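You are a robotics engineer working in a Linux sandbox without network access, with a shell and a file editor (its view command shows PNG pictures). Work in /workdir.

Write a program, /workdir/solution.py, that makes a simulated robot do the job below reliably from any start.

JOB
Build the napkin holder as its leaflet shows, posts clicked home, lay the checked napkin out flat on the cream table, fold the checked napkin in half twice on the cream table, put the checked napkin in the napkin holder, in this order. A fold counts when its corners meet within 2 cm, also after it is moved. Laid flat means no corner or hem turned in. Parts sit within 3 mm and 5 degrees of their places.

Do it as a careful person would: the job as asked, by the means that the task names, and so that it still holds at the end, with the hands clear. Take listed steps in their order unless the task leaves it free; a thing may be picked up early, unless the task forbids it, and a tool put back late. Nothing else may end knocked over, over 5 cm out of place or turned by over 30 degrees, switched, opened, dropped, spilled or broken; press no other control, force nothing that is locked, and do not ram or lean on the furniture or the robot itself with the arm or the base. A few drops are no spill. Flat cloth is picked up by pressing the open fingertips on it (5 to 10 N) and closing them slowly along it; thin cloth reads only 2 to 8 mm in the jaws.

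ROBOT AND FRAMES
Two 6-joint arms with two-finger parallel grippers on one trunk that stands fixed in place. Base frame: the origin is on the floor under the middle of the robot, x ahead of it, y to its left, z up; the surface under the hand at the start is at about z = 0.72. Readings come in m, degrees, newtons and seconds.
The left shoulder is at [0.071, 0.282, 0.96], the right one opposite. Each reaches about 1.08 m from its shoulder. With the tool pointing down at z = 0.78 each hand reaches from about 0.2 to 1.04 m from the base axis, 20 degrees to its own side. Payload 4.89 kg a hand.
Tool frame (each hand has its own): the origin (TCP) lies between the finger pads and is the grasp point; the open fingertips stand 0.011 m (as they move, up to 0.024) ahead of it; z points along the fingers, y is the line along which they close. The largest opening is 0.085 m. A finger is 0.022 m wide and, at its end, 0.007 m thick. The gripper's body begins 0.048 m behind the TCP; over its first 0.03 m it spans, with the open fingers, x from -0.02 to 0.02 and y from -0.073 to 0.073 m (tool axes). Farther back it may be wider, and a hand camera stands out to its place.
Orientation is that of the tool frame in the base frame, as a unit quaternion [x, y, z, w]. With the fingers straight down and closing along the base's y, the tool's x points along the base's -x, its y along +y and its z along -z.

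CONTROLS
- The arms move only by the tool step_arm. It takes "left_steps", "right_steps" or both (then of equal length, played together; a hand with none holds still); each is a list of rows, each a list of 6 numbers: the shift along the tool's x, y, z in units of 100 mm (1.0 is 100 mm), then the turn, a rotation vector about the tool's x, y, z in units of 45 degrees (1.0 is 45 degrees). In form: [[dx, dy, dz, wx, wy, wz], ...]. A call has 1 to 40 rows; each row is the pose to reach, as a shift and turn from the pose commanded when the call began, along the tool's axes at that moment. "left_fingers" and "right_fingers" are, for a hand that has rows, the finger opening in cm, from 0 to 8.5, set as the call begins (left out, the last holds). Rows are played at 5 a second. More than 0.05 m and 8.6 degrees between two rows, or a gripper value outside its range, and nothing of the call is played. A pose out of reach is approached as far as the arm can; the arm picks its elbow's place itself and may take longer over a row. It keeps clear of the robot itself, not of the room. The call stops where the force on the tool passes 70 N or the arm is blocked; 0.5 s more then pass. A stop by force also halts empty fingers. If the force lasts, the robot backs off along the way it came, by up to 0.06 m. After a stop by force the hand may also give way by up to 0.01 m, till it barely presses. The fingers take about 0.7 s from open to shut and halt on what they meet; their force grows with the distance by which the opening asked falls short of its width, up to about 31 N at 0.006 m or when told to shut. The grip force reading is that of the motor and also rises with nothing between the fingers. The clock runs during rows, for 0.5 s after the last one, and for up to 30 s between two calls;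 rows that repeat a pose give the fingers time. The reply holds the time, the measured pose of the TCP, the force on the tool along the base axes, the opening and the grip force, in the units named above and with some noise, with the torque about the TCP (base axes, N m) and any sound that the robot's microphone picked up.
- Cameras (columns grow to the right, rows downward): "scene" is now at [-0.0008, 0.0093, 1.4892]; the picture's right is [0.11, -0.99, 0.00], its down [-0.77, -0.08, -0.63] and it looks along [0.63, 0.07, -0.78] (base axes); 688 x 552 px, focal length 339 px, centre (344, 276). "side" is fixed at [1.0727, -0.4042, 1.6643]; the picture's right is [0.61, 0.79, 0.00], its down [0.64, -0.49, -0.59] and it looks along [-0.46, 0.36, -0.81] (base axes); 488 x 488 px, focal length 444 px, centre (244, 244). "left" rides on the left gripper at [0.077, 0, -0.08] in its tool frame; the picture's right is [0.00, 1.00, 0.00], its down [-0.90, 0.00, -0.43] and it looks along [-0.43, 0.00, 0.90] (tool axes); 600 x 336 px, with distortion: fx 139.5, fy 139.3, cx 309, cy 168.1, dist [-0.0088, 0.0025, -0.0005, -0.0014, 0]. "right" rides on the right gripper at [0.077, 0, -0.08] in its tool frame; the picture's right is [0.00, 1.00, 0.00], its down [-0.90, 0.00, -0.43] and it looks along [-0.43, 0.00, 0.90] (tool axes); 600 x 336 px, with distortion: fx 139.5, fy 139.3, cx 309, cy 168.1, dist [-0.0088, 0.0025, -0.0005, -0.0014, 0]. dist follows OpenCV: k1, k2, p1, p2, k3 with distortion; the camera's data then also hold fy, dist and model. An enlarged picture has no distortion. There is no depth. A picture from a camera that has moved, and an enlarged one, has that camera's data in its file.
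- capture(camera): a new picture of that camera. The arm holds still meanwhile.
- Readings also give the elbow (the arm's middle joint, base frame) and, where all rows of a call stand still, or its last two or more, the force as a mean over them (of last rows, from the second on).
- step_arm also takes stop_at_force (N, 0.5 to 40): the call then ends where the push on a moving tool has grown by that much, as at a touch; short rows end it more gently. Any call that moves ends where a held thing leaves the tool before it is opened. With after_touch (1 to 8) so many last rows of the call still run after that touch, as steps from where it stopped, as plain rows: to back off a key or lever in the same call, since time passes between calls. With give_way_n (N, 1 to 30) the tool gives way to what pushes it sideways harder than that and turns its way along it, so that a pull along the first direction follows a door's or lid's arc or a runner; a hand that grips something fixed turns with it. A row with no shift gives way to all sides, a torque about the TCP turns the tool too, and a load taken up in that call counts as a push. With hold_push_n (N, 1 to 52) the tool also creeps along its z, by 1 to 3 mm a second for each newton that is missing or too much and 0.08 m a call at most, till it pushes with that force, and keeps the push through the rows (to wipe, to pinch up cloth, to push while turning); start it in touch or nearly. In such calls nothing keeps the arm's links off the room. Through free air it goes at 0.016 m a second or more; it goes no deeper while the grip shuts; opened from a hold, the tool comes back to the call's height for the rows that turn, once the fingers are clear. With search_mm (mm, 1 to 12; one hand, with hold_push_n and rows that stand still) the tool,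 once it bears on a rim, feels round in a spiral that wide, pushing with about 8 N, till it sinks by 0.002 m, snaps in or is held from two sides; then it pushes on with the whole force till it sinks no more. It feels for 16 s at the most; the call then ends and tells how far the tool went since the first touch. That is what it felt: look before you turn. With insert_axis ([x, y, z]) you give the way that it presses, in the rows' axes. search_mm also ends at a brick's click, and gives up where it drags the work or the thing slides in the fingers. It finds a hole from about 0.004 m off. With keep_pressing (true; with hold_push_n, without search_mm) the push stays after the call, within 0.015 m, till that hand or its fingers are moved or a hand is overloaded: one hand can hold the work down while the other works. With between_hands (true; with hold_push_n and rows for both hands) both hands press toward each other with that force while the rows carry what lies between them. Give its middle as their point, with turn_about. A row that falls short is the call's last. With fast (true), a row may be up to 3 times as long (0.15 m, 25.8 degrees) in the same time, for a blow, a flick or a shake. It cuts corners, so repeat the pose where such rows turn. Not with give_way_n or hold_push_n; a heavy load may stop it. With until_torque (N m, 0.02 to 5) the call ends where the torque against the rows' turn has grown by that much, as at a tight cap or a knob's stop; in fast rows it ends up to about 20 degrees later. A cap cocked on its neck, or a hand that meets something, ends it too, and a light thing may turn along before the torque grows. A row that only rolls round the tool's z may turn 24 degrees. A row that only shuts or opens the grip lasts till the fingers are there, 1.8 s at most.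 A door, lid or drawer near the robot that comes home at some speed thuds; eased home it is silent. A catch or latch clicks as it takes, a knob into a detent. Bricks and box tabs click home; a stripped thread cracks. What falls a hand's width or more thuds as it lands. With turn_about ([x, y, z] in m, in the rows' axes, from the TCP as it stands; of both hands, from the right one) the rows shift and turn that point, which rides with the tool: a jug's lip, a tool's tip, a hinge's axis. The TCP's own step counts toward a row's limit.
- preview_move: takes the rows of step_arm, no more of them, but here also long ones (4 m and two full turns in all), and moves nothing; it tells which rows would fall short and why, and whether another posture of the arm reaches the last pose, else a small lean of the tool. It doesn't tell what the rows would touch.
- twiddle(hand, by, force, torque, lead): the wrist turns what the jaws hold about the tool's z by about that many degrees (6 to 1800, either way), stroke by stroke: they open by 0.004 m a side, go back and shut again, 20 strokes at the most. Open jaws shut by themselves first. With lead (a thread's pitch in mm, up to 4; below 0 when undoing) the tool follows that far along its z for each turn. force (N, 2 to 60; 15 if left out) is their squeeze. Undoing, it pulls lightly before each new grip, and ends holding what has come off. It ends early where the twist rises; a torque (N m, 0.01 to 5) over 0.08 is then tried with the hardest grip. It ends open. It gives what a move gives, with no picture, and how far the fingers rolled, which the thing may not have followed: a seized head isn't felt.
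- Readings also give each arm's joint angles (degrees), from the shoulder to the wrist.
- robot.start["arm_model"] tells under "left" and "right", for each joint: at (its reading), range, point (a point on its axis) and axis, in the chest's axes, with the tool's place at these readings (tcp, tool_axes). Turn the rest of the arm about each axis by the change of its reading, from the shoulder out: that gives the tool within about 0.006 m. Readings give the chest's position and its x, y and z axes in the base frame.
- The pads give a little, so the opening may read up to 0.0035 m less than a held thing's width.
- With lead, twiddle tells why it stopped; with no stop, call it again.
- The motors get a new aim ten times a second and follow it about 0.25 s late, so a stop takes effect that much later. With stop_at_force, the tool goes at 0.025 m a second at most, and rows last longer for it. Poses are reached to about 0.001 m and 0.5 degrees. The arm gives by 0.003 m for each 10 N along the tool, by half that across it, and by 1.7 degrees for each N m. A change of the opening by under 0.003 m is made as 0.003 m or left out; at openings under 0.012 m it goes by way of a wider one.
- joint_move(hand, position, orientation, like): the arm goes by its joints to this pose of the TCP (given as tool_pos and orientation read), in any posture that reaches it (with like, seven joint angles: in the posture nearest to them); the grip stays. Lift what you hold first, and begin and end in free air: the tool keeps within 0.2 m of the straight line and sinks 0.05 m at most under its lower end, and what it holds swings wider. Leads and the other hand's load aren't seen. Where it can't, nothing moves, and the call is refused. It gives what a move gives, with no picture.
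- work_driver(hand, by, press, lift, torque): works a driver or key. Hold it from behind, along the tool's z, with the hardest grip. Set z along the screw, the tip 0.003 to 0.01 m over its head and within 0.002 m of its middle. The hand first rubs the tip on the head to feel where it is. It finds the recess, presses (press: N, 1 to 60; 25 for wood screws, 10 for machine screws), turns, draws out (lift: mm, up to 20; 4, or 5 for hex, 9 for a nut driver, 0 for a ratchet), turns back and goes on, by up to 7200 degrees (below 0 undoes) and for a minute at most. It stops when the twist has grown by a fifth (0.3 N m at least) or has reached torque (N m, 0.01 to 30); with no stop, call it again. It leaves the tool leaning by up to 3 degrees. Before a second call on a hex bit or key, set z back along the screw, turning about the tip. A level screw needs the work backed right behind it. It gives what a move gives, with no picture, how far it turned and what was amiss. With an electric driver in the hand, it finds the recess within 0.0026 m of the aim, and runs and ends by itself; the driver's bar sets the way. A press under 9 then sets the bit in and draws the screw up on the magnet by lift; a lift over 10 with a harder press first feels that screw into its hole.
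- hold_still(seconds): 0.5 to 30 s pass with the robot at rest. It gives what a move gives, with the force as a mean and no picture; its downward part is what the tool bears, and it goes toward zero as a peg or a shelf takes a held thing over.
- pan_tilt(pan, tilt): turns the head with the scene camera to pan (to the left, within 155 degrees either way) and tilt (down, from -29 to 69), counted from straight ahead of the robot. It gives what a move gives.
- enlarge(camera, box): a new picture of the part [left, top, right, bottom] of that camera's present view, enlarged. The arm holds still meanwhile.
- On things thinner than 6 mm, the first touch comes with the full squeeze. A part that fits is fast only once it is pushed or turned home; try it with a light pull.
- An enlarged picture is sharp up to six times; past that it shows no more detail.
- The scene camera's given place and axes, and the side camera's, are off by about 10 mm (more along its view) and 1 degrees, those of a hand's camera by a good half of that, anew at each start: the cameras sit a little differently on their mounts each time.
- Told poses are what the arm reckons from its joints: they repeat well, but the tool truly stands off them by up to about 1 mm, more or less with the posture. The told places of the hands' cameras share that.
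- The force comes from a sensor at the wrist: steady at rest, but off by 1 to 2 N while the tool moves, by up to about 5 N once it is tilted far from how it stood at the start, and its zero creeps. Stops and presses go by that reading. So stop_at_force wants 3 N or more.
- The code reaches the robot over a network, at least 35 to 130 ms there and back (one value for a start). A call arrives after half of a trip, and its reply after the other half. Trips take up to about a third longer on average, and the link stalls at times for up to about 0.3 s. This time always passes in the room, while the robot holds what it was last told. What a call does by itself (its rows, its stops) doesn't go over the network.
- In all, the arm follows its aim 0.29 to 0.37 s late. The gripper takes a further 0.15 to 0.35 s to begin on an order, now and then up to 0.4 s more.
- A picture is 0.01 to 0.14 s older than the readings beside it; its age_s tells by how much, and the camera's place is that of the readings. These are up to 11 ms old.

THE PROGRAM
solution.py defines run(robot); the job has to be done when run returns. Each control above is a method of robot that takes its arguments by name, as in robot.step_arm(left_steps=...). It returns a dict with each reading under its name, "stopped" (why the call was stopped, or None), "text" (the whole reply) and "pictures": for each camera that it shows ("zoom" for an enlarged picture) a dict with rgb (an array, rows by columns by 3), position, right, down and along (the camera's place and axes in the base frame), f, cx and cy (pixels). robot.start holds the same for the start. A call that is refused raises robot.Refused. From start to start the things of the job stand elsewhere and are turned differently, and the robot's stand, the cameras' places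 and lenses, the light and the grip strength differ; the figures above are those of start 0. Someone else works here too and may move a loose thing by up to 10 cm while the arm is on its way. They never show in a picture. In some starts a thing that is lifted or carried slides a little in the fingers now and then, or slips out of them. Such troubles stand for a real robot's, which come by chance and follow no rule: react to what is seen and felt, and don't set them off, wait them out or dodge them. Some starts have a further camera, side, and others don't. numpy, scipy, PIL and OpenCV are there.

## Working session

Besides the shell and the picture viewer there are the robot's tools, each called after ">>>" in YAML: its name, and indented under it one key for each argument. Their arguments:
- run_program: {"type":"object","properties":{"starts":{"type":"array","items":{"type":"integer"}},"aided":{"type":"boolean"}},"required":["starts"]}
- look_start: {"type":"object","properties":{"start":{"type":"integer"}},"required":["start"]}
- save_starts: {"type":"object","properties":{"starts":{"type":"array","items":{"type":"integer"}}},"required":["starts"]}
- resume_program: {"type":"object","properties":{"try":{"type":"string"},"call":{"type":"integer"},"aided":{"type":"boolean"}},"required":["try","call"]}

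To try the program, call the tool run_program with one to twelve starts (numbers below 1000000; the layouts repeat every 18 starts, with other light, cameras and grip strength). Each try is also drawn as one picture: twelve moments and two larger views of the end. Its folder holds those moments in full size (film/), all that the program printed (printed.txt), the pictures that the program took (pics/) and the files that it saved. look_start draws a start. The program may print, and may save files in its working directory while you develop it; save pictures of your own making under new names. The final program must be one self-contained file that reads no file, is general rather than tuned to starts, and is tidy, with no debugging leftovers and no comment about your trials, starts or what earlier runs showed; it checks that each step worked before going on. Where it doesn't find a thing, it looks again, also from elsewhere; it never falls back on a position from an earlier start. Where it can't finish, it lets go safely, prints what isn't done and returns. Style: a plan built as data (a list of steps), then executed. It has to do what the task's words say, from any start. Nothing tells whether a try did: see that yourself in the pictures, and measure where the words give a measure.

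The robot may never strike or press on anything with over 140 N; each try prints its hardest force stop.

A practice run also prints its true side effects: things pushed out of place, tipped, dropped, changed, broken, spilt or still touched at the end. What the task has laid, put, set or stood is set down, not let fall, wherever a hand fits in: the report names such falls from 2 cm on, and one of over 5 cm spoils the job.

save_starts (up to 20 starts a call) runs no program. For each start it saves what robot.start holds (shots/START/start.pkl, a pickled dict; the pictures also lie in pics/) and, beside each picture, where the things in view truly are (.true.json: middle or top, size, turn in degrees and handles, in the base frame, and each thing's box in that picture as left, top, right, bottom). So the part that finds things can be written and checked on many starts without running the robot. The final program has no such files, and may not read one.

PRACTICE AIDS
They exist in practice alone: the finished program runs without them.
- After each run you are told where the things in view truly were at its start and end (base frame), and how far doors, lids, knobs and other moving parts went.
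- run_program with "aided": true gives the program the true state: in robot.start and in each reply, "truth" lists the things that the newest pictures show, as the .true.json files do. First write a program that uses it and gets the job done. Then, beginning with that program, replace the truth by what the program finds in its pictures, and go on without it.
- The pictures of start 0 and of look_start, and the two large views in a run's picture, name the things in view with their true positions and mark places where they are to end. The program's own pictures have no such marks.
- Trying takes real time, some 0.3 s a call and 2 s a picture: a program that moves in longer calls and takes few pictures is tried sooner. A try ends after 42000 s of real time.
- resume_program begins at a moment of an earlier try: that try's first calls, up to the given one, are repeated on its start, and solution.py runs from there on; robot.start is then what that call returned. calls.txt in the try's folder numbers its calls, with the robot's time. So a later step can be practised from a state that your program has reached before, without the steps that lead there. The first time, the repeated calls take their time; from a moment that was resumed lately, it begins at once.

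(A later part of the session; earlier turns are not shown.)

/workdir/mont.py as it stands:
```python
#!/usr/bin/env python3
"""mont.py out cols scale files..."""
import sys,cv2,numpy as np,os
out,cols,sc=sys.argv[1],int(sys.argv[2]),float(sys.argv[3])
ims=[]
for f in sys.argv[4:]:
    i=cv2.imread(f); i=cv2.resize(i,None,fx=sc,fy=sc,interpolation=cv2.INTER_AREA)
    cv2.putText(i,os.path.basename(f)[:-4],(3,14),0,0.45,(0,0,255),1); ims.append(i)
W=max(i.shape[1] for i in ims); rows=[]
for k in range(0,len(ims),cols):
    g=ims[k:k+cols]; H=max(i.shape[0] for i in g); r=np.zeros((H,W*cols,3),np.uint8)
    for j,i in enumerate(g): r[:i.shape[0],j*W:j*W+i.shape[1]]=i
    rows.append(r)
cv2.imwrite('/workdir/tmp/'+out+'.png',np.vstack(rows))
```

```bash
cd /workdir; cat src/build.py src/m1.py src/dev.py
```

```text
# ---------------------------------------------------------------- looking the work over

def locate_plate(bench):
    """Search the table for the plate from high above."""
    bench.take_over("right")
    for y, tilt in ((-0.2, 10), (-0.35, 25), (0.0, 25), (-0.3, -10), (-0.6, 10), (0.1, 0)):
        bench.travel("right", pose(vec(0.5, y, 1.2), facing(0, tilt)), fingers=0.085)
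        holder = find_plate(bench.eyes["right"].look())
        if holder is not None:
            known = np.eye(4) if bench.holder is None else bench.holder
            bench.holder = nearest_alike(holder, known, SYMMETRIES[POST])
            return
    raise Trouble("the base does not show")


def nearest_alike(frame, other, symmetries):
    return max((frame @ symmetry for symmetry in symmetries), key=lambda alike: np.sum(alike[:3, :3] * other[:3, :3]))


def calibrate(bench, hand):
    """Work out how the hand's camera really sits, from several views of the plate."""
    eye, views, middle = bench.eyes[hand], [], bench.holder[:3, 3]
    out = heading(middle - bench.rig.arms[hand].root)
    for yaw, distance in ((80, 0.36), (0, 0.42), (-80, 0.36), (0, 0.27)):
        if bench.viewpoint(hand, middle, distance, out + yaw) is not None:
            views.append(bench.view(hand, area(middle, 0.17, 0.02), distance, out + yaw))
    if len(views) < 3:
        raise Trouble(f"the {hand} camera can't get near the base")

    def fit(guess):
        values, share = fit_edges(views, PLATE, lambda v: (slid(guess, v[6:]), jolted(np.eye(4), v)),
                                  [0.005] * 3 + [0.7] * 3 + [0.01, 0.01, 2],
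                                  (0.02, 0.016, 0.012, 0.008, 0.005, 0.003, 0.002, 0.001, 0.001))
        note('calib', hand, len(views), values * 1000, share)
        return jolted(np.eye(4), values), slid(guess, values[6:]), share

    trim, holder, share = best_around(fit, bench.holder, 0.018)
    if share < 0.65:
        raise Trouble(f"the {hand} camera's views of the base disagree")
    eye.trim, bench.holder = trim, holder


def get_bearings(bench):
    rig = bench.rig
    rig.follow({hand: [shifted(rig.tool(hand), UP * max(0, 1.1 - rig.place(hand)[2]))] for hand in HANDS})
    locate_plate(bench)
    bench.back = bench.holder[0, 3] + SLAB.half[0] + 0.02
    for hand in HANDS:
        calibrate(bench, hand)
    bench.view("right", area(bench.holder[:3, 3] + vec(-0.08, 0.05, 0), 0.01), 0.55)
    view = bench.eyes["right"].look()
    bench.table = find_table(view, bench.holder)
    plan = Plan(bench.holder[:3, 3], 0.7, 0.005, TABLE + 0.02)
    heap = plan.places(np.argwhere(ndimage.binary_opening(plan.draw(view, colour_maps(view)["napkin"]) > 0.5)))
    heap = heap[inside(bench.table, heap) > 0]
    if len(heap):
        bench.heap = block(at_height((heap.min(0) + heap.max(0)) / 2, TABLE), np.ptp(heap, axis=0) / 2 + (0, 0, 0.07))
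    note('table', bench.table, 'heap', bench.heap and (bench.heap[0][:3, 3], bench.heap[1]))
    take_stock(bench)


def track_holder(bench, views, span=0.006, held=()):
    """Fit the holder anew in views that show enough of it; tells whether it is about where it was thought to be."""
    whole, others = holder_shape(frozenset(bench.fitted)), [(part.shape, part.frame) for part in bench.loose] + list(held)

    def fit(guess):
        values, share = fit_edges(views, whole, lambda v: (shifted(slid(guess, v), UP * v[3]), None),
                                  (0.005, 0.005, 1.5, 0.0005), np.geomspace(span, 0.001, 5), others)
        return slid(guess, values), share

    holder, share = best_around(fit, bench.holder, span) if span > 0.01 else fit(bench.holder)
    note('holder', (holder - bench.holder)[:2, 3] * 1000, round(heading(holder[:3, 0]), 1), round(share, 2))
    dbg(views[-1], 'holder', (whole, holder), *held)
    if share > 0.55:
        bench.holder = holder
    return share > 0.55


def holder_box(bench):
    return apply(bench.holder, SLAB.corners + SIGNS * (0.02, 0.02, 0.025) + UP * 0.025)


def check_holder(bench, hand=None):
    """Look at the holder from above, and search for it if it has been moved."""
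    for _ in range(2):
        view = bench.view(hand or bench.nearer_hand(bench.holder[:3, 3]), holder_box(bench), 0.36)
        if track_holder(bench, [view], 0.02):
            return view
        locate_plate(bench)
    raise Trouble("the holder does not show clearly")


@functools.cache
def holder_shape(seats):
    boxes = list(PLATE.boxes)
    for seat in seats:
        frame, shape = SEATS[seat], POST if seat[0] == "post" else SLAT
        boxes += list(np.c_[apply(frame, shape.boxes[:, :3]), shape.boxes[:, 3:] @ np.abs(frame[:3, :3]).T])
    return Shape(boxes)


def take_stock(bench):
    """Find the holder and all loose parts anew, from as many places as it takes."""
    bench.loose = []
    check_holder(bench, "right")
    missing = {shape: 4 - list(bench.fitted.values()).count(shape) for shape in (POST, SLAT)}
    looks = [((-0.04, -0.11), 0.5), ((-0.04, -0.3), 0.36), ((-0.1, 0.1), 0.36), ((-0.14, -0.15), 0.3), ((0, 0), 0.3),
             ((0.1, -0.3), 0.3), ((-0.1, -0.5), 0.36), ((-0.05, 0.35), 0.36)]
    for k, (offset, distance) in enumerate(looks):
        middle = bench.holder[:3, 3] + vec(*offset, 0)
        hand = "right" if bench.viewpoint("right", middle, distance) is not None else "left"
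        view = bench.view(hand, middle + SIGNS * (0.46 * distance, 0.7 * distance, 0), distance)
        for shape in (SLAT, POST):
            if missing[shape]:
                for frame, share in find_parts(view, shape, bench.supports(middle, 0.8 * distance, 0.004), missing[shape], bench.things()):
                    if share > 0.55 or k >= 4:
                        bench.loose.append(Part(shape, frame))
                        missing[shape] -= 1
        dbg(view, 'stock', *bench.things())
        if not any(missing.values()):
            break
    bench.back = max([bench.back] + [apply(part.frame, part.shape.corners)[:, 0].max() + 0.02 for part in bench.loose])
    note('stock', k, [(p.place.round(3).tolist()) for p in bench.loose])


# ---------------------------------------------------------------- handling the parts

def gap_between(first, second):
    """Distance and angle between two frames."""
    return norm((first - second)[:3, 3]), np.degrees(Rotation.from_matrix(first[:3, :3].T @ second[:3, :3]).magnitude())


def sight_part(bench, view, part):
    """The part's frame in a close view, if it is about where it was."""
    shape, others = part.shape, bench.things(skip=part)
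    found = find_parts(view, shape, bench.supports(part.place, 0.03, 0.002), 1, others)
    found += [fit_flat([view], shape, guess, others=others) for guess in (part.frame, part.frame @ END_FOR_END)]
    frame, share = max(found, key=lambda fit: fit[1])
    note('sight', [round(f[1], 2) for f in found])
    dbg(view, 'pick', (shape, frame))
    if share < 0.55:
        raise Trouble("the part is no longer where it was")
    return frame


def close_on(bench, hand, grip, tool):
    """Lower the open fingers to that pose and shut them."""
    rig = bench.rig
    rig.move(hand, shifted(tool, UP * 0.04), fingers=grip.width + PLAY, rest=3)
    if rig.move(hand, tool, speed=0.06, stop_at_force=8)["stopped"]:
        rig.nudge(hand, UP * 0.06)
        raise Trouble("the fingers met something on their way to the part")
    rig.stay(hand, fingers=0)
    if not gripping(rig, hand, grip):
        let_go(bench, hand, grip)
        raise Trouble("the fingers did not shut on the part")


def gripping(rig, hand, grip):
    return grip.width - 0.005 < rig.opening(hand) < grip.width + 0.003


def let_go(bench, hand, grip):
    bench.rig.stay(hand, 3, fingers=grip.width + PLAY)
    bench.load = None
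    bench.rig.nudge(hand, UP * 0.06, speed=0.12)


def pick(bench, part, hand, grip, tool):
    """Look at the part once more and take it, unless it lies so differently that the grip has to be chosen anew."""
    bench.take_over(hand)
    bench.travel(hand, backed(tool, part.shape), fingers=0.085)
    view = bench.eyes[hand].look(apply(part.frame, part.shape.corners + SIGNS * 0.018))
    expected = tool @ np.linalg.inv(grip.frame)
    part.frame = nearest_alike(sight_part(bench, view, part), expected, SYMMETRIES[part.shape])
    distance, angle = gap_between(part.frame, expected)
    note('pick', hand, round(distance * 1000, 1), round(angle, 1))
    if distance > 0.008 or angle > 8:
        return False
    close_on(bench, hand, grip, part.frame @ grip.frame)
    place = apply(np.linalg.inv(bench.rig.tool(hand)), part.place)
    bench.load = Load(part, hand, grip, pose(place * (1, 0, 1), grip.frame[:3, :3].T))
    bench.loose.remove(part)
    bench.rig.nudge(hand, UP * 0.06, speed=0.12)
    check_load(bench)
    return True


def check_load(bench):
    """Make sure that the part is still in the fingers, and measure how it sits there."""
    load, tool = bench.load, bench.rig.tool(bench.load.hand)
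    if not gripping(bench.rig, load.hand, load.grip):
        raise Trouble("the part has slipped in or out of the fingers")
    view = bench.eyes[load.hand].look(apply(tool @ load.frame, load.shape.corners + SIGNS * 0.012))

    # A slat is seen along its length, which tells no more than its place across the fingers.
    leeway = (0.003, 0.001, 0.003, 0.3, 2, 0.3) if load.shape is POST else (1e-5, 0.001, 1e-5, 0.01, 0.01, 0.3)

    def fit(x, z, angle):
        def placed(values):
            return (pose(load.frame[:3, 3] + (x, 0, z) + values[:3], rotation(np.radians(values[3:] + (0, angle, 0))))
                    @ pose((0, 0, 0), load.frame[:3, :3]))
        values, share = fit_edges([view], load.shape, lambda v: (tool @ placed(v), None), leeway,
                                  (0.003, 0.002, 0.001, 0.0006))
        return share, placed(values)

    share, frame = fit(0, 0, 0)
    if share < 0.65 and load.shape is POST:
        shifts = itertools.product((-0.006, 0, 0.006), (-0.003, 0.003, 0.009), (-16, -8, 0, 8, 16))
        share, frame = max([(share + 0.1, frame)] + [fit(*shift) for shift in shifts], key=lambda option: option[0])
    note('held', (frame - load.frame)[:3, 3] * 1000, np.degrees(Rotation.from_matrix(frame[:3, :3] @ load.frame[:3, :3].T).as_rotvec()), round(share, 2))
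    dbg(view, 'held', (load.shape, tool @ frame))
    if share > 0.45:
        load.frame = frame
    return tool @ load.frame


def set_down(bench, frame):
    rig, load = bench.rig, bench.load
    bench.travel(load.hand, shifted(load.tool(frame), UP * 0.03), speed=0.2)
    check_load(bench)
    rig.move(load.hand, shifted(load.tool(frame), UP * 0.01), speed=0.1)
    rig.move(load.hand, shifted(load.tool(frame), -UP * 0.012), speed=0.02, stop_at_force=4)
    let_go(bench, load.hand, load.grip)
    bench.loose.append(Part(load.shape, frame))


def enter_post(bench, seat, seated):
    """Lower the post onto its peg, feeling round for it if need be; tells whether it has sunk in."""
    rig, load, snaps = bench.rig, bench.load, bench.rig.snaps
    rig.move(load.hand, shifted(seated, UP * 0.013), speed=0.05)
    rig.move(load.hand, shifted(seated, -UP * 0.003), speed=0.02, stop_at_force=5)
    note('touch', (rig.tool(load.hand) - seated)[:3, 3] * 1000)
    if rig.place(load.hand)[2] > seated[2, 3] + 0.005:
        rig.stay(load.hand, 5, hold_push_n=12, search_mm=4, insert_axis=(-seated[2, :3]).tolist())
        note('search', (rig.tool(load.hand) - seated)[:3, 3] * 1000)
    rig.nudge(load.hand, -UP * 0.01, speed=0.015, stop_at_force=10)
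    if rig.snaps > snaps:
        bench.clicked.add(seat)
    elif check_load(bench)[2, 3] > PLATE_TOP + POST.half[2] + 0.005:
        rig.nudge(load.hand, UP * 0.02, speed=0.06)
        return False
    return True


def enter_slat(bench, seat, seated):
    """Dip one lower corner of the slat into its groove, slide it to the groove's back and side by feel,
    straighten it and lower it; tells whether it is to stay there."""
    rig, hand, frame = bench.rig, bench.load.hand, bench.holder @ SEATS[seat]
    along, across, corner = frame[:3, 0], frame[:3, 1], SLAT.half * (1, -1, -1)
    lever = apply(np.linalg.inv(seated) @ frame, corner)

    def swung(tool, axis, degrees, shift=0.0):
        pivot = apply(tool, lever)
        return pose(pivot + shift, turn(axis, degrees)) @ shifted(tool, -pivot)

    def feel(shift):
        stopped = rig.nudge(hand, shift, speed=0.008, stop_at_force=4)["stopped"]
        note('feel', bool(stopped), (apply(np.linalg.inv(frame) @ rig.tool(hand), lever) - corner) * 1000)

    ready = swung(swung(seated, along, 12), across, 1.5, UP * 0.04 + 0.0025 * (across - along))
    rig.move(hand, ready, speed=0.05, rest=1)
    rig.move(hand, shifted(ready, -UP * 0.007), speed=0.01, stop_at_force=4)
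    feel(along * 0.006)
    rig.move(hand, swung(rig.tool(hand), across, -1.5, -along * 0.0003), speed=0.01)
    feel(-across * 0.007)
    tool = rig.tool(hand)
    rig.move(hand, *[swung(tool, along, -3 * k, (across * 0.0001 - UP * 0.001) * k) for k in range(1, 5)], speed=0.01)
    note('upright', rig.force(hand))
    rig.nudge(hand, -UP * 0.04, speed=0.02, stop_at_force=6)
    note('down', (apply(np.linalg.inv(frame) @ rig.tool(hand), lever) - corner) * 1000)
    # A slat that resists being drawn out again is wedged in both grooves, and pressing its ends frees it.
    return rig.place(hand)[2] < seated[2, 3] + 0.006 or bool(rig.nudge(hand, UP * 0.05, stop_at_force=7)["stopped"])


def insert(bench, seat, frame):
    """Bring the held part over its seat, look at both once more and put it in."""
    rig, load, hand = bench.rig, bench.load, bench.load.hand
    relative = np.linalg.inv(bench.holder) @ frame
    entry, enter, tries = (0.017, enter_post, 3) if load.shape is POST else (0.05, enter_slat, 1)
    for _ in range(tries):
        bench.travel(hand, shifted(load.tool(bench.holder @ relative), UP * (entry + 0.06)), speed=0.2)
        held = [(load.shape, check_load(bench))]
        views = [bench.eyes[hand].look(holder_box(bench))]
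        if not track_holder(bench, views, held=held):
            raise Trouble("the holder is no longer where it was")
        rig.move(hand, shifted(load.tool(bench.holder @ relative), UP * entry), speed=0.1, rest=1)
        held.append((load.shape, check_load(bench)))
        views.append(bench.eyes[hand].look(apply(bench.holder @ SEATS[seat], load.shape.corners + SIGNS * 0.03 - UP * 0.02)))
        track_holder(bench, views, 0.002, held)
        if enter(bench, seat, load.tool(bench.holder @ relative)):
            bench.fitted[seat] = load.shape
            return let_go(bench, hand, load.grip)
    raise Trouble("the part does not go in")


def press(bench, top, forces, enough):
    """Press on a place with shut fingertips, force by force, till it clicks or is low enough; tells its height."""
    rig, blocks = bench.rig, bench.blocks()
    for tilt, hand in itertools.product((0, 15, 30, 45), sorted(HANDS, key=lambda h: norm(rig.place(h) - top))):
        axes = facing(heading(top - rig.arms[hand].root), tilt)
        tool = pose(top + UP * 0.011 * np.sin(np.radians(tilt)) - axes[:, 2] * TIP, axes)
        if bench.room(hand, shifted(tool, UP * 0.02), 0, blocks) > 0 and rig.arms[hand].margin(shifted(tool, UP * 0.06)) > 8:
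            break
    else:
        raise Trouble("no hand reaches the part")
    bench.take_over(hand)
    bench.travel(hand, shifted(tool, UP * 0.035), fingers=0)
    snaps = rig.snaps
    for force in forces:
        rig.move(hand, shifted(tool, -UP * 0.004 * (1 + force / 3)), speed=0.02 if force == 5 else 0.01, stop_at_force=force)
        height = rig.place(hand)[2] - tool[2, 3]
        note('press', round(height * 1000, 1))
        if rig.snaps > snaps or height < enough:
            break
    rig.nudge(hand, UP * 0.04, speed=0.12)
    return height


def press_home(bench, seat):
    """Press a post till it clicks, or a slat at both ends; the fingertips' height tells whether it is home."""
    if seat in bench.clicked:
        return
    shape, snaps = bench.fitted[seat], bench.rig.snaps
    spots = apply(bench.holder @ SEATS[seat], [(x, 0, shape.half[2]) for x in ((0,) if shape is POST else (0.075, -0.075))])
    if shape is POST:
        heights = [press(bench, spots[0], (5, 25, 35), -0.005)]
    else:
        heights = [press(bench, spot, (5,), 0) for spot in spots]
        for _ in range(4):
            if max(heights) > 0.001:
                high = int(np.argmax(heights))
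                heights[high] = press(bench, spots[high], (5, 15, 25), max(0.001, min(heights) - 0.004))
    if min(heights) < -0.005:
        del bench.fitted[seat]
        raise Trouble("the part is not in its seat")
    if shape is POST and bench.rig.snaps > snaps:
        bench.clicked.add(seat)
    elif max(heights) > (0.0007 if shape is POST else 0.002):
        raise Trouble("the part does not go home")


def pull_holder(bench, seat, distance):
    """Slide the holder towards one of its sides, by the middle of that side's slat."""
    check_holder(bench)
    frame = bench.holder @ SEATS[seat]
    shift = unit(at_height(frame[:3, 3] - bench.holder[:3, 3], 0)) * distance
    blocks = bench.blocks()[:3]
    cost, hand, grip, tool, _ = best_leg(*[{key: hold for key, hold in holds(bench, SLAT, place, blocks).items() if key[1].centred}
                                           for place in (frame, shifted(frame, shift))])
    if cost == np.inf:
        raise Trouble("no hand reaches the holder's side")
    bench.take_over(hand)
    bench.travel(hand, shifted(tool, UP * 0.06), fingers=grip.width + PLAY)
    close_on(bench, hand, grip, tool)
    start = bench.rig.place(hand)
    bench.rig.nudge(hand, shift, speed=0.06)
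    bench.holder = shifted(bench.holder, at_height(bench.rig.place(hand) - start, 0))
    let_go(bench, hand, grip)
    check_holder(bench)
    press_home(bench, seat)


def fit_part(bench, seat):
    """Carry a part to the seat, with new grips on the way if need be, and press it home."""
    shape = POST if seat[0] == "post" else SLAT
    for _ in range(7):
        if seat in bench.fitted:
            return press_home(bench, seat)
        goal = bench.holder @ SEATS[seat]
        ease = min((cost for cost, _ in holds(bench, shape, goal, bench.blocks()).values()), default=np.inf)
        leeway = inside(bench.table, apply(bench.holder, SLAB.corners)).min() - 0.02
        if ease > 1.2 and NEAR_SLAT in bench.fitted and leeway > 0.03:
            pull_holder(bench, NEAR_SLAT, min(leeway, 0.15))
            continue
        options = [(route(bench, part, goal), part) for part in bench.loose if part.shape is shape]
        if min((option[0][0] for option in options), default=np.inf) == np.inf:
            raise Trouble("no part is in sight that a hand could bring there")
        (cost, (_, hand, grip, here, there), last), part = min(
            options, key=lambda option: option[0][0] + 8 * option[1].place[0] * (shape is SLAT))
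        note('leg', seat, round(cost, 1), last, hand, [(round(np.degrees(np.arccos(-T[2, 2]))), round(swing_and_yaw(T[:3, :3])[1])) for T in (here, there)])
        if pick(bench, part, hand, grip, here):
            frame = there @ np.linalg.inv(grip.frame)
            insert(bench, seat, frame) if last else set_down(bench, frame)
    raise Trouble("the part does not get there")


def put_back(bench):
    """Free the hand: a part that it still holds goes back to where it was taken."""
    load = bench.load
    if load is not None and bench.rig.opening(load.hand) > 0.005:
        bench.travel(load.hand, shifted(load.tool(load.origin), UP * 0.04), speed=0.15)
        bench.rig.nudge(load.hand, -UP * 0.06, speed=0.02, stop_at_force=4)
        let_go(bench, load.hand, load.grip)
    bench.load = None


def sort_out_parts(bench):
    put_back(bench)
    take_stock(bench)
def run(robot):
    bench = Bench(robot)
    get_bearings(bench)
    for seat in [('post', 0), ('post', 3), ('post', 1), ('post', 2), LEFT_SLAT, RIGHT_SLAT, NEAR_SLAT, FAR_SLAT]:
        for attempt in range(3):
            try:
                if attempt: sort_out_parts(bench)
                fit_part(bench, seat); break
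            except Trouble as e:
                print(seat, e); note('TROUBLE', e)
        else:
            return
    check_holder(bench)
    print('done', len(bench.clicked), round(time.time() - T0))
import os, time, pickle
np.set_printoptions(precision=4, suppress=True, linewidth=150)
START = int(os.getcwd().split('start')[-1].split('_')[0]) if 'start' in os.getcwd() else -1
T0 = time.time()
_call = Rig.call
def _logged(self, name, **k):
    r = _call(self, name, **k)
    self.n = getattr(self, 'n', 0) + 1
    extra = [l for l in r['text'].split('\n') if not l.startswith(('t:', 'left_', 'right_', 'chest', 'head', 'left j', 'right j')) and 'times; it has' not in l]
    with open('log.txt', 'a') as f:
        f.write(f"#{self.n} t={self.state['t']} real={time.time()-T0:.0f} {name} " + str({a: (len(b) if a.endswith('_steps') else b) for a, b in k.items()}) + ''.join(
            f" | {h[0]} {self.state[h+'_tool_pos']} F{self.state[h+'_ft_force']} o={self.state[h+'_opening']} g={self.state[h+'_gripper_force']}" for h in HANDS if h + '_steps' in k) + ' ' + ' / '.join(extra) + '\n')
    return r
Rig.call = _logged
def note(*a):
    with open('log.txt', 'a') as f:
        print('   >>', *a, file=f)
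def truth(rig, name):
    return [t for t in rig.state.get('truth', []) if t['name'] == name]
def snap(rig, cam, p, rad, tag):
    "dev picture about world point p"
    if cam in HANDS:
        c = dict(f=139.5, cx=309, cy=168); d = apply(np.linalg.inv(rig.tool(cam)), p) - vec(.077, 0, -.08)
        v = vec(d[1], d @ vec(-.903, 0, -.43), d @ vec(-.43, 0, .903)); W, H = 600, 336
    else:
        if not hasattr(rig, 'sc') or rig.sc[0] != rig.state['head pan, tilt']:
            rig.sc = rig.state['head pan, tilt'], rig.call('capture', camera='scene')['pictures']['scene']
        c = rig.sc[1]; d = p - c['position']; v = vec(d @ c['right'], d @ c['down'], d @ c['along']); H, W = c['rgb'].shape[:2]
    u = c['cx'] + c['f'] * v[0] / v[2]; w = c['cy'] + c['f'] * v[1] / v[2]; r = c['f'] * rad / v[2]
    rx = min(r * W / H, W / 2); r = min(r, H / 2); u = np.clip(u, rx, W - rx); w = np.clip(w, r, H - r)
    pic = rig.call('enlarge', camera=cam, box=[int(u - rx), int(w - r), int(u + rx), int(w + r)])['pictures']['zoom']
    cv2.imwrite(f's{rig.n:03d}_{tag}.png', pic['rgb'][:, :, ::-1])
    return pic
def dbg(view, tag, *things):
    global DBG
    DBG = globals().get('DBG', 0) + 1
    k = 2 if tag == 'stock' else 1
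    im = cv2.resize(view.rgb, None, fx=k, fy=k, interpolation=cv2.INTER_CUBIC)
    for shape, frame in things:
        for p in visible_edges(view, shape, frame, [t for t in things if t[0] is not shape])[1]:
            cv2.circle(im, (int((p[0] * k + (k - 1) / 2) * 8), int((p[1] * k + (k - 1) / 2) * 8)), 5, (0, 255, 0), -1, cv2.LINE_AA, 3)
    cv2.imwrite(f'd{DBG:03d}_{tag}.jpg', im[:, :, ::-1])
    pickle.dump((dict(rgb=view.rgb, told=view.told, frame=view.frame, f=view.f, centre=view.centre, white=view.white, fingers=[(s.boxes, f) for s, f in view.fingers]), [(s.boxes, f) for s, f in things]), open(f'd{DBG:03d}_{tag}.pkl', 'wb'))
    note('pic', DBG, tag)
```

```bash
cd /workdir; cat src/cl1.py src/e10.py src/e11.py src/e14.py src/e15.py; cat last.sh lib.py lg.py
```

```text
SIDE = 0.33
def corners(rig):
    return np.array(truth(rig, 'checked napkin')[0]['own_corners'])
def tip_pose(point, axes, opening):
    "tool pose whose lowest fingertip edge is at the point's height, fingertip middle above the point"
    return pose(point + UP * 0.011 * abs(axes[2, 0]) - axes[:, 2] * tip_reach(opening), axes)
def pinch(rig, frames, opening=0.06, push=6):
    rig.follow({h: [shifted(F, UP * 0.09), shifted(F, UP * 0.007)] for h, F in frames.items()}, fingers=opening)
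    rig.stay(list(frames), 5, hold_push_n=push)
    rig.stay(list(frames), 2, fingers=0, hold_push_n=push)
    note('pinch', [rig.opening(h) for h in frames])
    return min(rig.opening(h) for h in frames) > 0.0005
def shift2(rig, *shifts, hands=HANDS, **k):
    return rig.follow({h: [shifted(rig.tool(h), s) for s in shifts] for h in hands}, **k)
def taut(rig, extra=0.03, force=3):
    e = unit(rig.place('left') - rig.place('right'))
    rig.follow({'left': [shifted(rig.tool('left'), e * extra)], 'right': [shifted(rig.tool('right'), -e * extra)]}, stop_at_force=force)
    s = norm(rig.place('left') - rig.place('right')); note('span', s, rig.force('left'), rig.force('right')); return s
def tell(rig, tag):
    t = truth(rig, 'checked napkin')
    if t:
        c = np.array(t[0]['own_corners'])
        note(tag, t[0]['own_corners'], 'open', t[0]['lies_open'], 'top', t[0]['top_z'], 'sides', np.linalg.norm(c - np.roll(c, -1, 0), axis=1).round(3))
def top(rig, W, tag, rad=0.22, z=1.1):
    rig.follow({'left': [shifted(rig.tool('left'), UP * 0.08), pose(vec(W[0] + 0.08, W[1], z), facing(0, 0))],
                'right': [shifted(rig.tool('right'), UP * 0.08), pose(vec(0.45, -0.4, 1.0), facing(0))]}, fingers=0.085)
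    snap(rig, 'left', at_height(W, TABLE), rad, tag); tell(rig, tag)
def tips(rig, tag, hands=HANDS, rad=0.05):
    for h in hands:
        snap(rig, h, apply(rig.tool(h), vec(0, 0, 0.02)), rad, tag + h[0])
def side(rig, p, rad, tag):
    snap(rig, 'scene', p, rad, tag); tell(rig, tag)
def pair_at(mid, e, half, axes):
    return {h: tip_pose(mid + e * half * s, axes[h], 0) for h, s in (('left', 1), ('right', -1))}
def run2(rig, stops, **k):
    return rig.follow({h: [s[h] for s in stops] for h in HANDS}, **k)
def flat_round(rig, a, b, body, W, inset=0.045, opening=0.06, back=0.014):
    "a, b: corners; returns with the cloth laid and still held just above the table"
    a, b = at_height(a, TABLE), at_height(b, TABLE)
    if a[1] + 0.3 * a[0] < b[1] + 0.3 * b[0]: a, b = b, a
    e = unit(a - b); n = np.cross(e, UP); s = -np.sign(n @ (body - a)); n = n * s
    ax = facing(heading(e) - 90)
    if not pinch(rig, {'left': tip_pose(a - e * inset - n * back, ax, opening), 'right': tip_pose(b + e * inset - n * back, ax, opening)}, opening): print('miss')
    tips(rig, 'pinched')
    half = norm(rig.place('left') - rig.place('right')) / 2
    X, Y = vec(s, 0, 0), vec(0, 1, 0); axes = {h: facing(0) for h in HANDS}
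    shift2(rig, UP * 0.33)
    run2(rig, [pair_at(at_height(W - X * 0.22, TABLE + 0.34), Y, half, axes)])
    half = taut(rig, 0.04) / 2 - 0.002
    side(rig, at_height(W - X * 0.22, TABLE + 0.2), 0.22, 'hang')
    run2(rig, [pair_at(at_height(W + X * x, TABLE + z), Y, half, axes) for x, z in ((-0.22, 0.32), (-0.17, 0.29), (0.10, 0.03), (0.15, 0.02))], speed=0.15)
    return X, Y
def run(robot):
    rig = Rig(robot)
    X, Y = vec(1, 0, 0), vec(0, 1, 0)
    a, b = vec(0.631, 0.243, TABLE), vec(0.626, -0.078, TABLE)
    e = unit(a - b); n = np.cross(e, UP)
    yaw = {'left': heading(e) - 180, 'right': heading(e)}
    sgn = {'left': 1, 'right': -1}
    o = 0.06
    F = {'left': tip_pose(a - e * 0.03, facing(yaw['left']), o), 'right': tip_pose(b + e * 0.03, facing(yaw['right']), o)}
    rig.move('left', pose(vec(0.63, 0.25, 0.95), facing(-90)))
    pinch(rig, F, o)
    tips(rig, 'pin')
    half = norm(rig.place('left') - rig.place('right')) / 2
    mid = at_height((a + b) / 2, TABLE)
    def ax(t): return {h: turn(e, t) @ facing(yaw[h]) for h in HANDS}
    run2(rig, [pair_at(mid + UP * 0.2, e, half, ax(0))], speed=0.15)
    side(rig, mid + UP * 0.1, 0.2, 'hang')
    run2(rig, [pair_at(mid + n * x + UP * z, e, half, ax(t)) for x, z, t in ((-0.06, 0.16, 0), (-0.04, 0.125, 0), (0.06, 0.03, 20), (0.09, 0.012, 35))], speed=0.1)
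    side(rig, mid, 0.2, 'low')
    tips(rig, 'low')
    rig.stay(HANDS, 4, fingers=0.02)
    shift2(rig, n * 0.035 + UP * 0.02, n * 0.05 + UP * 0.06, speed=0.1)
    side(rig, mid, 0.2, 'off')
    top(rig, mid, 'top')
def run(robot):
    rig = Rig(robot)
    X, Y = vec(1, 0, 0), vec(0, 1, 0)
    rig.follow({'left': [shifted(rig.tool('left'), UP * 0.05), pose(vec(0.66, 0.15, 0.95), facing(0))], 'right': [shifted(rig.tool('right'), vec(-0.08, 0, 0.05)), pose(vec(0.55, -0.25, 0.95), facing(0))]})
    rig.move('right', Eye(rig, 'right').aim(vec(0.66, 0.085, 0.78), 0.33, facing(45, 50)) if 0 else pose(vec(0.5, -0.16, 0.87), facing(55, 55)))
    mid = vec(0.662, 0.087, TABLE)
    o = 0.06
    pinch(rig, {'left': tip_pose(mid, facing(0), o)}, o)
    tips(rig, 'pin', ['left'], 0.09)
    snap(rig, 'right', mid, 0.1, 'pinR')
    rig.move('left', tip_pose(mid + UP * 0.2, facing(0), 0), speed=0.15)
    snap(rig, 'right', mid + UP * 0.12, 0.13, 'hangR'); tell(rig, 'hang')
    rig.move('left', *[tip_pose(mid + Y * x + UP * z, facing(0, 0, -t), 0) for x, z, t in ((-0.06, 0.16, 0), (-0.04, 0.125, 0), (0.06, 0.03, 20), (0.09, 0.012, 35))], speed=0.1)
    snap(rig, 'right', mid, 0.1, 'lowR'); tell(rig, 'low')
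    rig.stay('left', 4, fingers=0.025)
    shift2(rig, Y * 0.035 + UP * 0.02, Y * 0.05 + UP * 0.06, speed=0.1, hands=['left'])
    snap(rig, 'right', mid, 0.1, 'offR')
    top(rig, mid, 'top', rad=0.14, z=1.0)
def sweep(rig, spots, outs, yaws, o0=0.014, o1=0.084, push=6, rows=12):
    "spots: where the inner finger stays"
    F = {h: tip_pose(spots[h] + outs[h] * o0 / 2, facing(yaws[h]), o0) for h in spots}
    rig.follow({h: [shifted(rig.tool(h), UP * 0.05), shifted(F[h], UP * 0.05)] for h in F})
    rig.follow({h: [shifted(F[h], UP * 0.004)] for h in F}, fingers=o0, speed=0.06)
    rig.stay(list(F), 4, hold_push_n=push)
    d = (o1 - o0) / 2
    rig.follow({h: [shifted(rig.tool(h), outs[h] * d)] for h in F}, speed=d * 5 / rows, fingers=o1, hold_push_n=push)
def run(robot):
    rig = Rig(robot)
    W = vec(0.6, 0.075, TABLE); X, Y = vec(1, 0, 0), vec(0, 1, 0)
    o = 0.055
    a, b = vec(0.495, 0.236, TABLE), vec(0.462, -0.075, TABLE)
    out = {'left': unit(Y - X), 'right': unit(-X - Y)}; S = {'left': 1, 'right': -1}
    F = {h: tip_pose(c - out[h] * (m + o / 2), facing(-135 * S[h]), o) for h, c, m in zip(HANDS, (a, b), (0.008, 0.013))}
    rig.follow({h: [shifted(F[h], UP * 0.2)] for h in HANDS})
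    rig.follow({h: [shifted(F[h], UP * 0.007)] for h in HANDS}, fingers=o)
    rig.stay(HANDS, 5, hold_push_n=6)
    rig.follow({h: [shifted(rig.tool(h), -out[h] * o / 2)] for h in HANDS}, speed=o / 8, fingers=0, hold_push_n=6)
    note('pinch', [rig.opening(h) for h in HANDS])
    half = norm(rig.place('left') - rig.place('right')) / 2
    ax = lambda yaw: {h: facing(-yaw * S[h]) for h in HANDS}
    run2(rig, [pair_at(vec(0.52, W[1], TABLE + 0.12), Y, half, ax(110)), pair_at(vec(0.5, W[1], TABLE + 0.35), Y, half, ax(90)), pair_at(vec(0.42, W[1], TABLE + 0.35), Y, half, ax(90))])
    half = taut(rig, 0.04) / 2 - 0.004
    side(rig, vec(0.42, W[1], TABLE + 0.2), 0.22, 'hang')
    run2(rig, [pair_at(at_height(W + X * x, TABLE + z), Y, half, ax(t)) for x, z, t in ((-0.2, 0.33, 90), (-0.15, 0.29, 90), (0.08, 0.05, 55), (0.12, 0.012, 45))], speed=0.15)
    tips(rig, 'down')
    at = {h: at_height(rig.place(h), TABLE) for h in HANDS}
    rig.stay(HANDS, 5, fingers=0.06)
    shift2(rig, UP * 0.06)
    tips(rig, 'free', rad=0.08)
    out = {'left': unit(Y + X), 'right': unit(X - Y)}; yaws = {h: -45 * S[h] for h in HANDS}
    sweep(rig, {h: at[h] - out[h] * 0.06 for h in HANDS}, out, yaws)
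    tips(rig, 'sw1', rad=0.06)
    sweep(rig, {h: at[h] - out[h] * 0.01 for h in HANDS}, out, yaws)
    tips(rig, 'sw2', rad=0.06)
    top(rig, W, 'top', z=1.15)
def run(robot):
    rig = Rig(robot)
    X, Y = vec(1, 0, 0), vec(0, 1, 0)
    rig.move('right', pose(vec(0.55, -0.25, 0.95), facing(0)), pose(vec(0.42, 0.1, 0.80), facing(20, 50)) if 0 else pose(vec(0.5, -0.16, 0.87), facing(55, 55)))
    edge = vec(0.664, 0.2, TABLE)
    o, lean = 0.04, 48
    ax = facing(0, 0, -lean)
    low = ax[:, 1] * (-1 if ax[2, 1] > 0 else 1)
    def at(p): return pose(p - low * (o / 2 + 0.007) - ax[:, 2] * tip_reach(o), ax)
    rig.move('left', at(edge + Y * 0.04 + UP * 0.08), at(edge + Y * 0.03 + UP * 0.008), fingers=o)
    rig.nudge('left', -UP * 0.015, speed=0.02, stop_at_force=3)
    note(rig.place('left') - at(edge + Y * 0.03)[:3, 3], rig.force('left'))
    z = rig.place('left')[2] - at(edge)[2, 3] + 0.001
    tips(rig, 'pre', ['left'], 0.05)
    rig.move('left', at(edge - Y * 0.012 + UP * z), speed=0.03)
    tips(rig, 'under', ['left'], 0.05); tell(rig, 'under')
    rig.stay('left', 4, fingers=0)
    note(rig.opening('left'))
    tips(rig, 'shut', ['left'], 0.05); tell(rig, 'shut')
    mid = at_height(rig.place('left'), TABLE) - Y * 0.075
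    rig.move('left', *[tip_pose(mid + Y * x + UP * z, facing(0, 0, -t), 0) for x, z, t in ((0.04, 0.06, 35), (-0.04, 0.19, 0))], speed=0.1)
    snap(rig, 'right', mid + UP * 0.12, 0.13, 'hangR'); tell(rig, 'hang')
    rig.move('left', *[tip_pose(mid + Y * x + UP * z, facing(0, 0, -t), 0) for x, z, t in ((-0.075, 0.155, 0), (-0.06, 0.125, 0), (0.035, 0.04, 15), (0.06, 0.02, 25))], speed=0.1)
    rig.stay('left', 4, fingers=0.02)
    shift2(rig, Y * 0.02 + UP * 0.045, Y * 0.02 + UP * 0.08, speed=0.1, hands=['left'])
    snap(rig, 'right', mid, 0.1, 'offR')
    top(rig, mid, 'top', rad=0.14, z=1.0)
#!/bin/bash
# last.sh cols scale : show notes + montage of the newest run
d=$(ls -d runs/* | tail -1); echo $d; tail -1 $d/calls.txt; grep -E ">>|stopped|short" $d/log.txt | cut -c1-${3:-240}; ./mont.py out ${1:-4} ${2:-0.7} $d/s0*.png
"""dev: load src modules into one namespace"""
import pickle,glob,sys,time
def load(*names):
    g={'__name__':'sol'}
    for n in names: exec(compile(open(f'/workdir/src/{n}.py').read(),n+'.py','exec'),g)
    del g['__name__']
    return g
def sheet(ims,cols,out,sc=1.0,labels=None):
    import cv2,numpy as np
    L=[]
    for k,i in enumerate(ims):
        i=np.nan_to_num(np.asarray(i)).clip(0,255).astype(np.uint8)
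        if i.ndim==2: i=np.dstack([i]*3)
        i=cv2.resize(np.ascontiguousarray(i[:,:,::-1]),None,fx=sc,fy=sc,interpolation=cv2.INTER_AREA)
        if labels: cv2.putText(i,str(labels[k]),(3,12),0,0.42,(0,0,255),1)
        L.append(i)
    W=max(i.shape[1] for i in L); rows=[]
    for k in range(0,len(L),cols):
        g=L[k:k+cols]; H=max(i.shape[0] for i in g); r=np.zeros((H,W*cols,3),np.uint8)
        for j,i in enumerate(g): r[:i.shape[0],j*W:j*W+i.shape[1]]=i
        rows.append(r)
    cv2.imwrite('/workdir/tmp/'+out+'.png',np.vstack(rows))
def survey():
    return {int(f.split('start')[1].split('/')[0]):pickle.load(open(f,'rb')) for f in sorted(glob.glob('/workdir/runs/016_*/data.pkl'))}
def reload_view(g,f):
    "dbg pickle -> View, things"
    v,things=pickle.load(open(f,'rb')); T=v['told']
    w=g['View'](dict(rgb=v['rgb'],position=T[:3,3],right=T[:3,0],down=T[:3,1],along=T[:3,2],f=v['f'],cx=v['centre'][0]+.5,cy=v['centre'][1]+.5),white=v['white'])
    w.frame=v['frame']; w.fingers=[(g['Shape'](b),F) for b,F in v['fingers']]
    kinds={len(g[k].boxes):g[k] for k in('POST','SLAT','PLATE')}
    return w,[(kinds.get(len(b)) or g['Shape'](b),F) for b,F in things]
#!/usr/bin/env python3
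"""lg.py run [from [to]] : compact log"""
import sys,re
L=open(f'/workdir/runs/{sys.argv[1]}/log.txt').read().split('\n')
a=int(sys.argv[2]) if len(sys.argv)>2 else 0; b=int(sys.argv[3]) if len(sys.argv)>3 else 9999
n=0; out=[]
for l in L:
    if l.startswith('#'):
        n=int(l[1:].split()[0])
        if not a<=n<=b: continue
        tail=(re.split(r"g=[\d.]+",l)[-1].strip() if " g=" in l else "").replace("the force on the tool changed by as much as was asked","FORCE").split("; the commanded")[0].replace(" hand)",")").replace("tool went since the first touch","went")
        if tail or 'hold_push' in l or 'stop_at' in l or len(sys.argv)>4:
            m=re.findall(r'\| (\w) (\[.*?\]) F(\[.*?\]) o=([\d.]+)',l)
            out.append(f'\n#{n} '+' '.join(f'{h}{p.replace(" ","")}F{f.replace(" ","")}o{o}' for h,p,f,o in m)+' '+tail[:170])
    elif a<=n<=b and l.strip():
        t=re.sub(r'(\.\d)\d+(?=[ \]])',r'\1',l[6:]) if not l[6:].startswith(('stock','table')) else l[6:]
        out.append((' ' if t.startswith('pic ') else f'\n {n}: ')+re.sub(r' +',' ',t.replace('pic ','@').split(' ')[0] if t.startswith('pic ') else t))
print(''.join(out))
```

```bash
cd /workdir; ls runs | tr '\n' ' '; ls runs/030*/ runs/031*/ runs/021* | head -80; cat shots/4/pics/000_scene.true.json | head -c 3500
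```

```text
002_start0 003_start4 004_start13 004_start4 004_start7 004_start9 005_start7 006_start7 007_start14 007_start16 007_start4 007_start7 008_start4 009_start4 010_start4 011_start4 012_start4 013_start4 014_start4 015_start13 015_start7 016_start0 016_start11 016_start13 016_start14 016_start17 016_start2 016_start7 016_start9 017_start11 017_start14 017_start3 018_start0 018_start13 018_start14 018_start7 019_start1 019_start10 019_start11 019_start13 019_start16 019_start2 019_start7 019_start9 020_start11 020_start13 020_start16 020_start2 020_start7 020_start9 021_start11 021_start13 021_start16 021_start2 021_start7 022_start4 023_start4 024_start4 025_start4 026_start4 027_start4 028_start4 029_start4 030_start4 031_start4 runs/021_start11:
calls.txt
d001_holder.jpg
d001_holder.pkl
d002_stock.jpg
d002_stock.pkl
d003_pick.jpg
d003_pick.pkl
d004_pick.jpg
d004_pick.pkl
d005_held.jpg
d005_held.pkl
d006_held.jpg
d006_held.pkl
d007_holder.jpg
d007_holder.pkl
d008_held.jpg
d008_held.pkl
d009_holder.jpg
d009_holder.pkl
d010_pick.jpg
d010_pick.pkl
d011_held.jpg
d011_held.pkl
d012_held.jpg
d012_held.pkl
d013_holder.jpg
d013_holder.pkl
d014_held.jpg
d014_held.pkl
d015_holder.jpg
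d015_holder.pkl
d016_pick.jpg
d016_pick.pkl
d017_holder.jpg
d017_holder.pkl
d018_stock.jpg
d018_stock.pkl
d019_pick.jpg
d019_pick.pkl
d020_held.jpg
d020_held.pkl
d021_held.jpg
d021_held.pkl
d022_holder.jpg
d022_holder.pkl
d023_held.jpg
d023_held.pkl
d024_holder.jpg
d024_holder.pkl
d025_held.jpg
d025_held.pkl
d026_pick.jpg
d026_pick.pkl
d027_held.jpg
d027_held.pkl
d028_held.jpg
d028_held.pkl
d029_holder.jpg
d029_holder.pkl
d030_held.jpg
d030_held.pkl
d031_holder.jpg
d031_holder.pkl
d032_pick.jpg
d032_pick.pkl
d033_held.jpg
d033_held.pkl
d034_held.jpg
d034_held.pkl
d035_holder.jpg
d035_holder.pkl
d036_held.jpg
d036_held.pkl
d037_holder.jpg
d037_holder.pkl
d038_pick.jpg
d038_pick.pkl
d039_held.jpg
d039_held.pkl
{"time_s": 0.0, "things": [{"name": "oak slat", "centre": [0.427, -0.317, 0.736], "size": [0.203, 0.012, 0.032], "yaw": -87.0, "tilt": 0, "foot_top_z": [0.72, 0.752], "box": [346, 250, 409, 284]}, {"name": "oak slat", "centre": [0.388, -0.315, 0.736], "size": [0.203, 0.012, 0.032], "yaw": -93.0, "tilt": 0, "foot_top_z": [0.72, 0.752], "box": [350, 262, 417, 291]}, {"name": "oak slat", "centre": [0.605, -0.526, 0.736], "size": [0.203, 0.012, 0.032], "yaw": 5.0, "tilt": 0, "foot_top_z": [0.72, 0.752], "box": [391, 185, 430, 229]}, {"name": "oak slat", "centre": [0.613, -0.565, 0.736], "size": [0.203, 0.012, 0.032], "yaw": 0.0, "tilt": 0, "foot_top_z": [0.72, 0.752], "box": [402, 179, 437, 225]}, {"name": "grooved post", "centre": [0.5, -0.647, 0.735], "size": [0.03, 0.03, 0.048], "yaw": 38.0, "tilt": 90, "foot_top_z": [0.72, 0.75], "box": [451, 208, 466, 225]}, {"name": "grooved post", "centre": [0.418, -0.613, 0.735], "size": [0.03, 0.03, 0.048], "yaw": -121.0, "tilt": 90, "foot_top_z": [0.72, 0.75], "box": [454, 228, 474, 247]}, {"name": "grooved post", "centre": [0.614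, -0.704, 0.735], "size": [0.03, 0.03, 0.048], "yaw": 95.0, "tilt": 90, "foot_top_z": [0.72, 0.75], "box": [444, 182, 462, 198]}, {"name": "grooved post", "centre": [0.608, -0.634, 0.735], "size": [0.03, 0.03, 0.048], "yaw": 73.0, "tilt": 90, "foot_top_z": [0.72, 0.75], "box": [428, 188, 446, 205]}, {"name": "checked napkin", "centre": [0.578, 0.047, 0.739], "corners": [[0.518, -0.012, 0.733], [0.619, -0.027, 0.727], [0.644, 0.132, 0.727], [0.526, 0.159, 0.733]], "top_z": 0.78, "own_corners": [[0.524, 0.048, 0.728], [0.571, -0.053, 0.723], [0.582, 0.127, 0.744], [0.543, 0.164, 0.721]], "lies_open": 0.19, "box": [207, 250, 278, 297]}, {"name": "cream table", "top": [0.685, -0.67, 0.72], "size": [1.95, 0.68], "yaw": -90.0}, {"name": "napkin holder", "top": [0.59, -0.355, 0.732], "size": [0.204, 0.204], "yaw": -90.0}, {"name": "napkin holder", "centre": [0.59, -0.355, 0.73], "size": [0.254, 0.254, 0.021], "yaw": -90.0, "tilt": 0, "foot_top_z": [0.72, 0.741], "box": [315, 190, 420, 269]}]}
```

View /workdir/start0/pics/000_side.png

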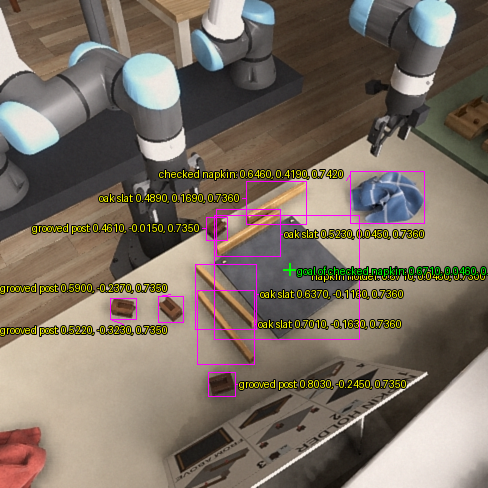

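```bash
cd /workdir; ls runs/0{07,13,22,23,24,26,27,29,30,31}*/*top*.png; ./mont.py out 3 0.8 $(ls runs/0{13,22,23,24,26,27,29,30,31}*/s*top*.png | head -12)
```

```text
runs/013_start4/s017_top.png
runs/013_start4/s024_top.png
runs/022_start4/s026_top.png
runs/023_start4/s020_atop.png
runs/023_start4/s039_btop.png
runs/024_start4/s021_atop.png
runs/026_start4/s018_top.png
runs/027_start4/s016_top.png
runs/029_start4/s031_top.png
runs/030_start4/s029_top.png
runs/031_start4/s016_top.pngls: cannot access 'runs/007*/*top*.png': No such file or directory
```

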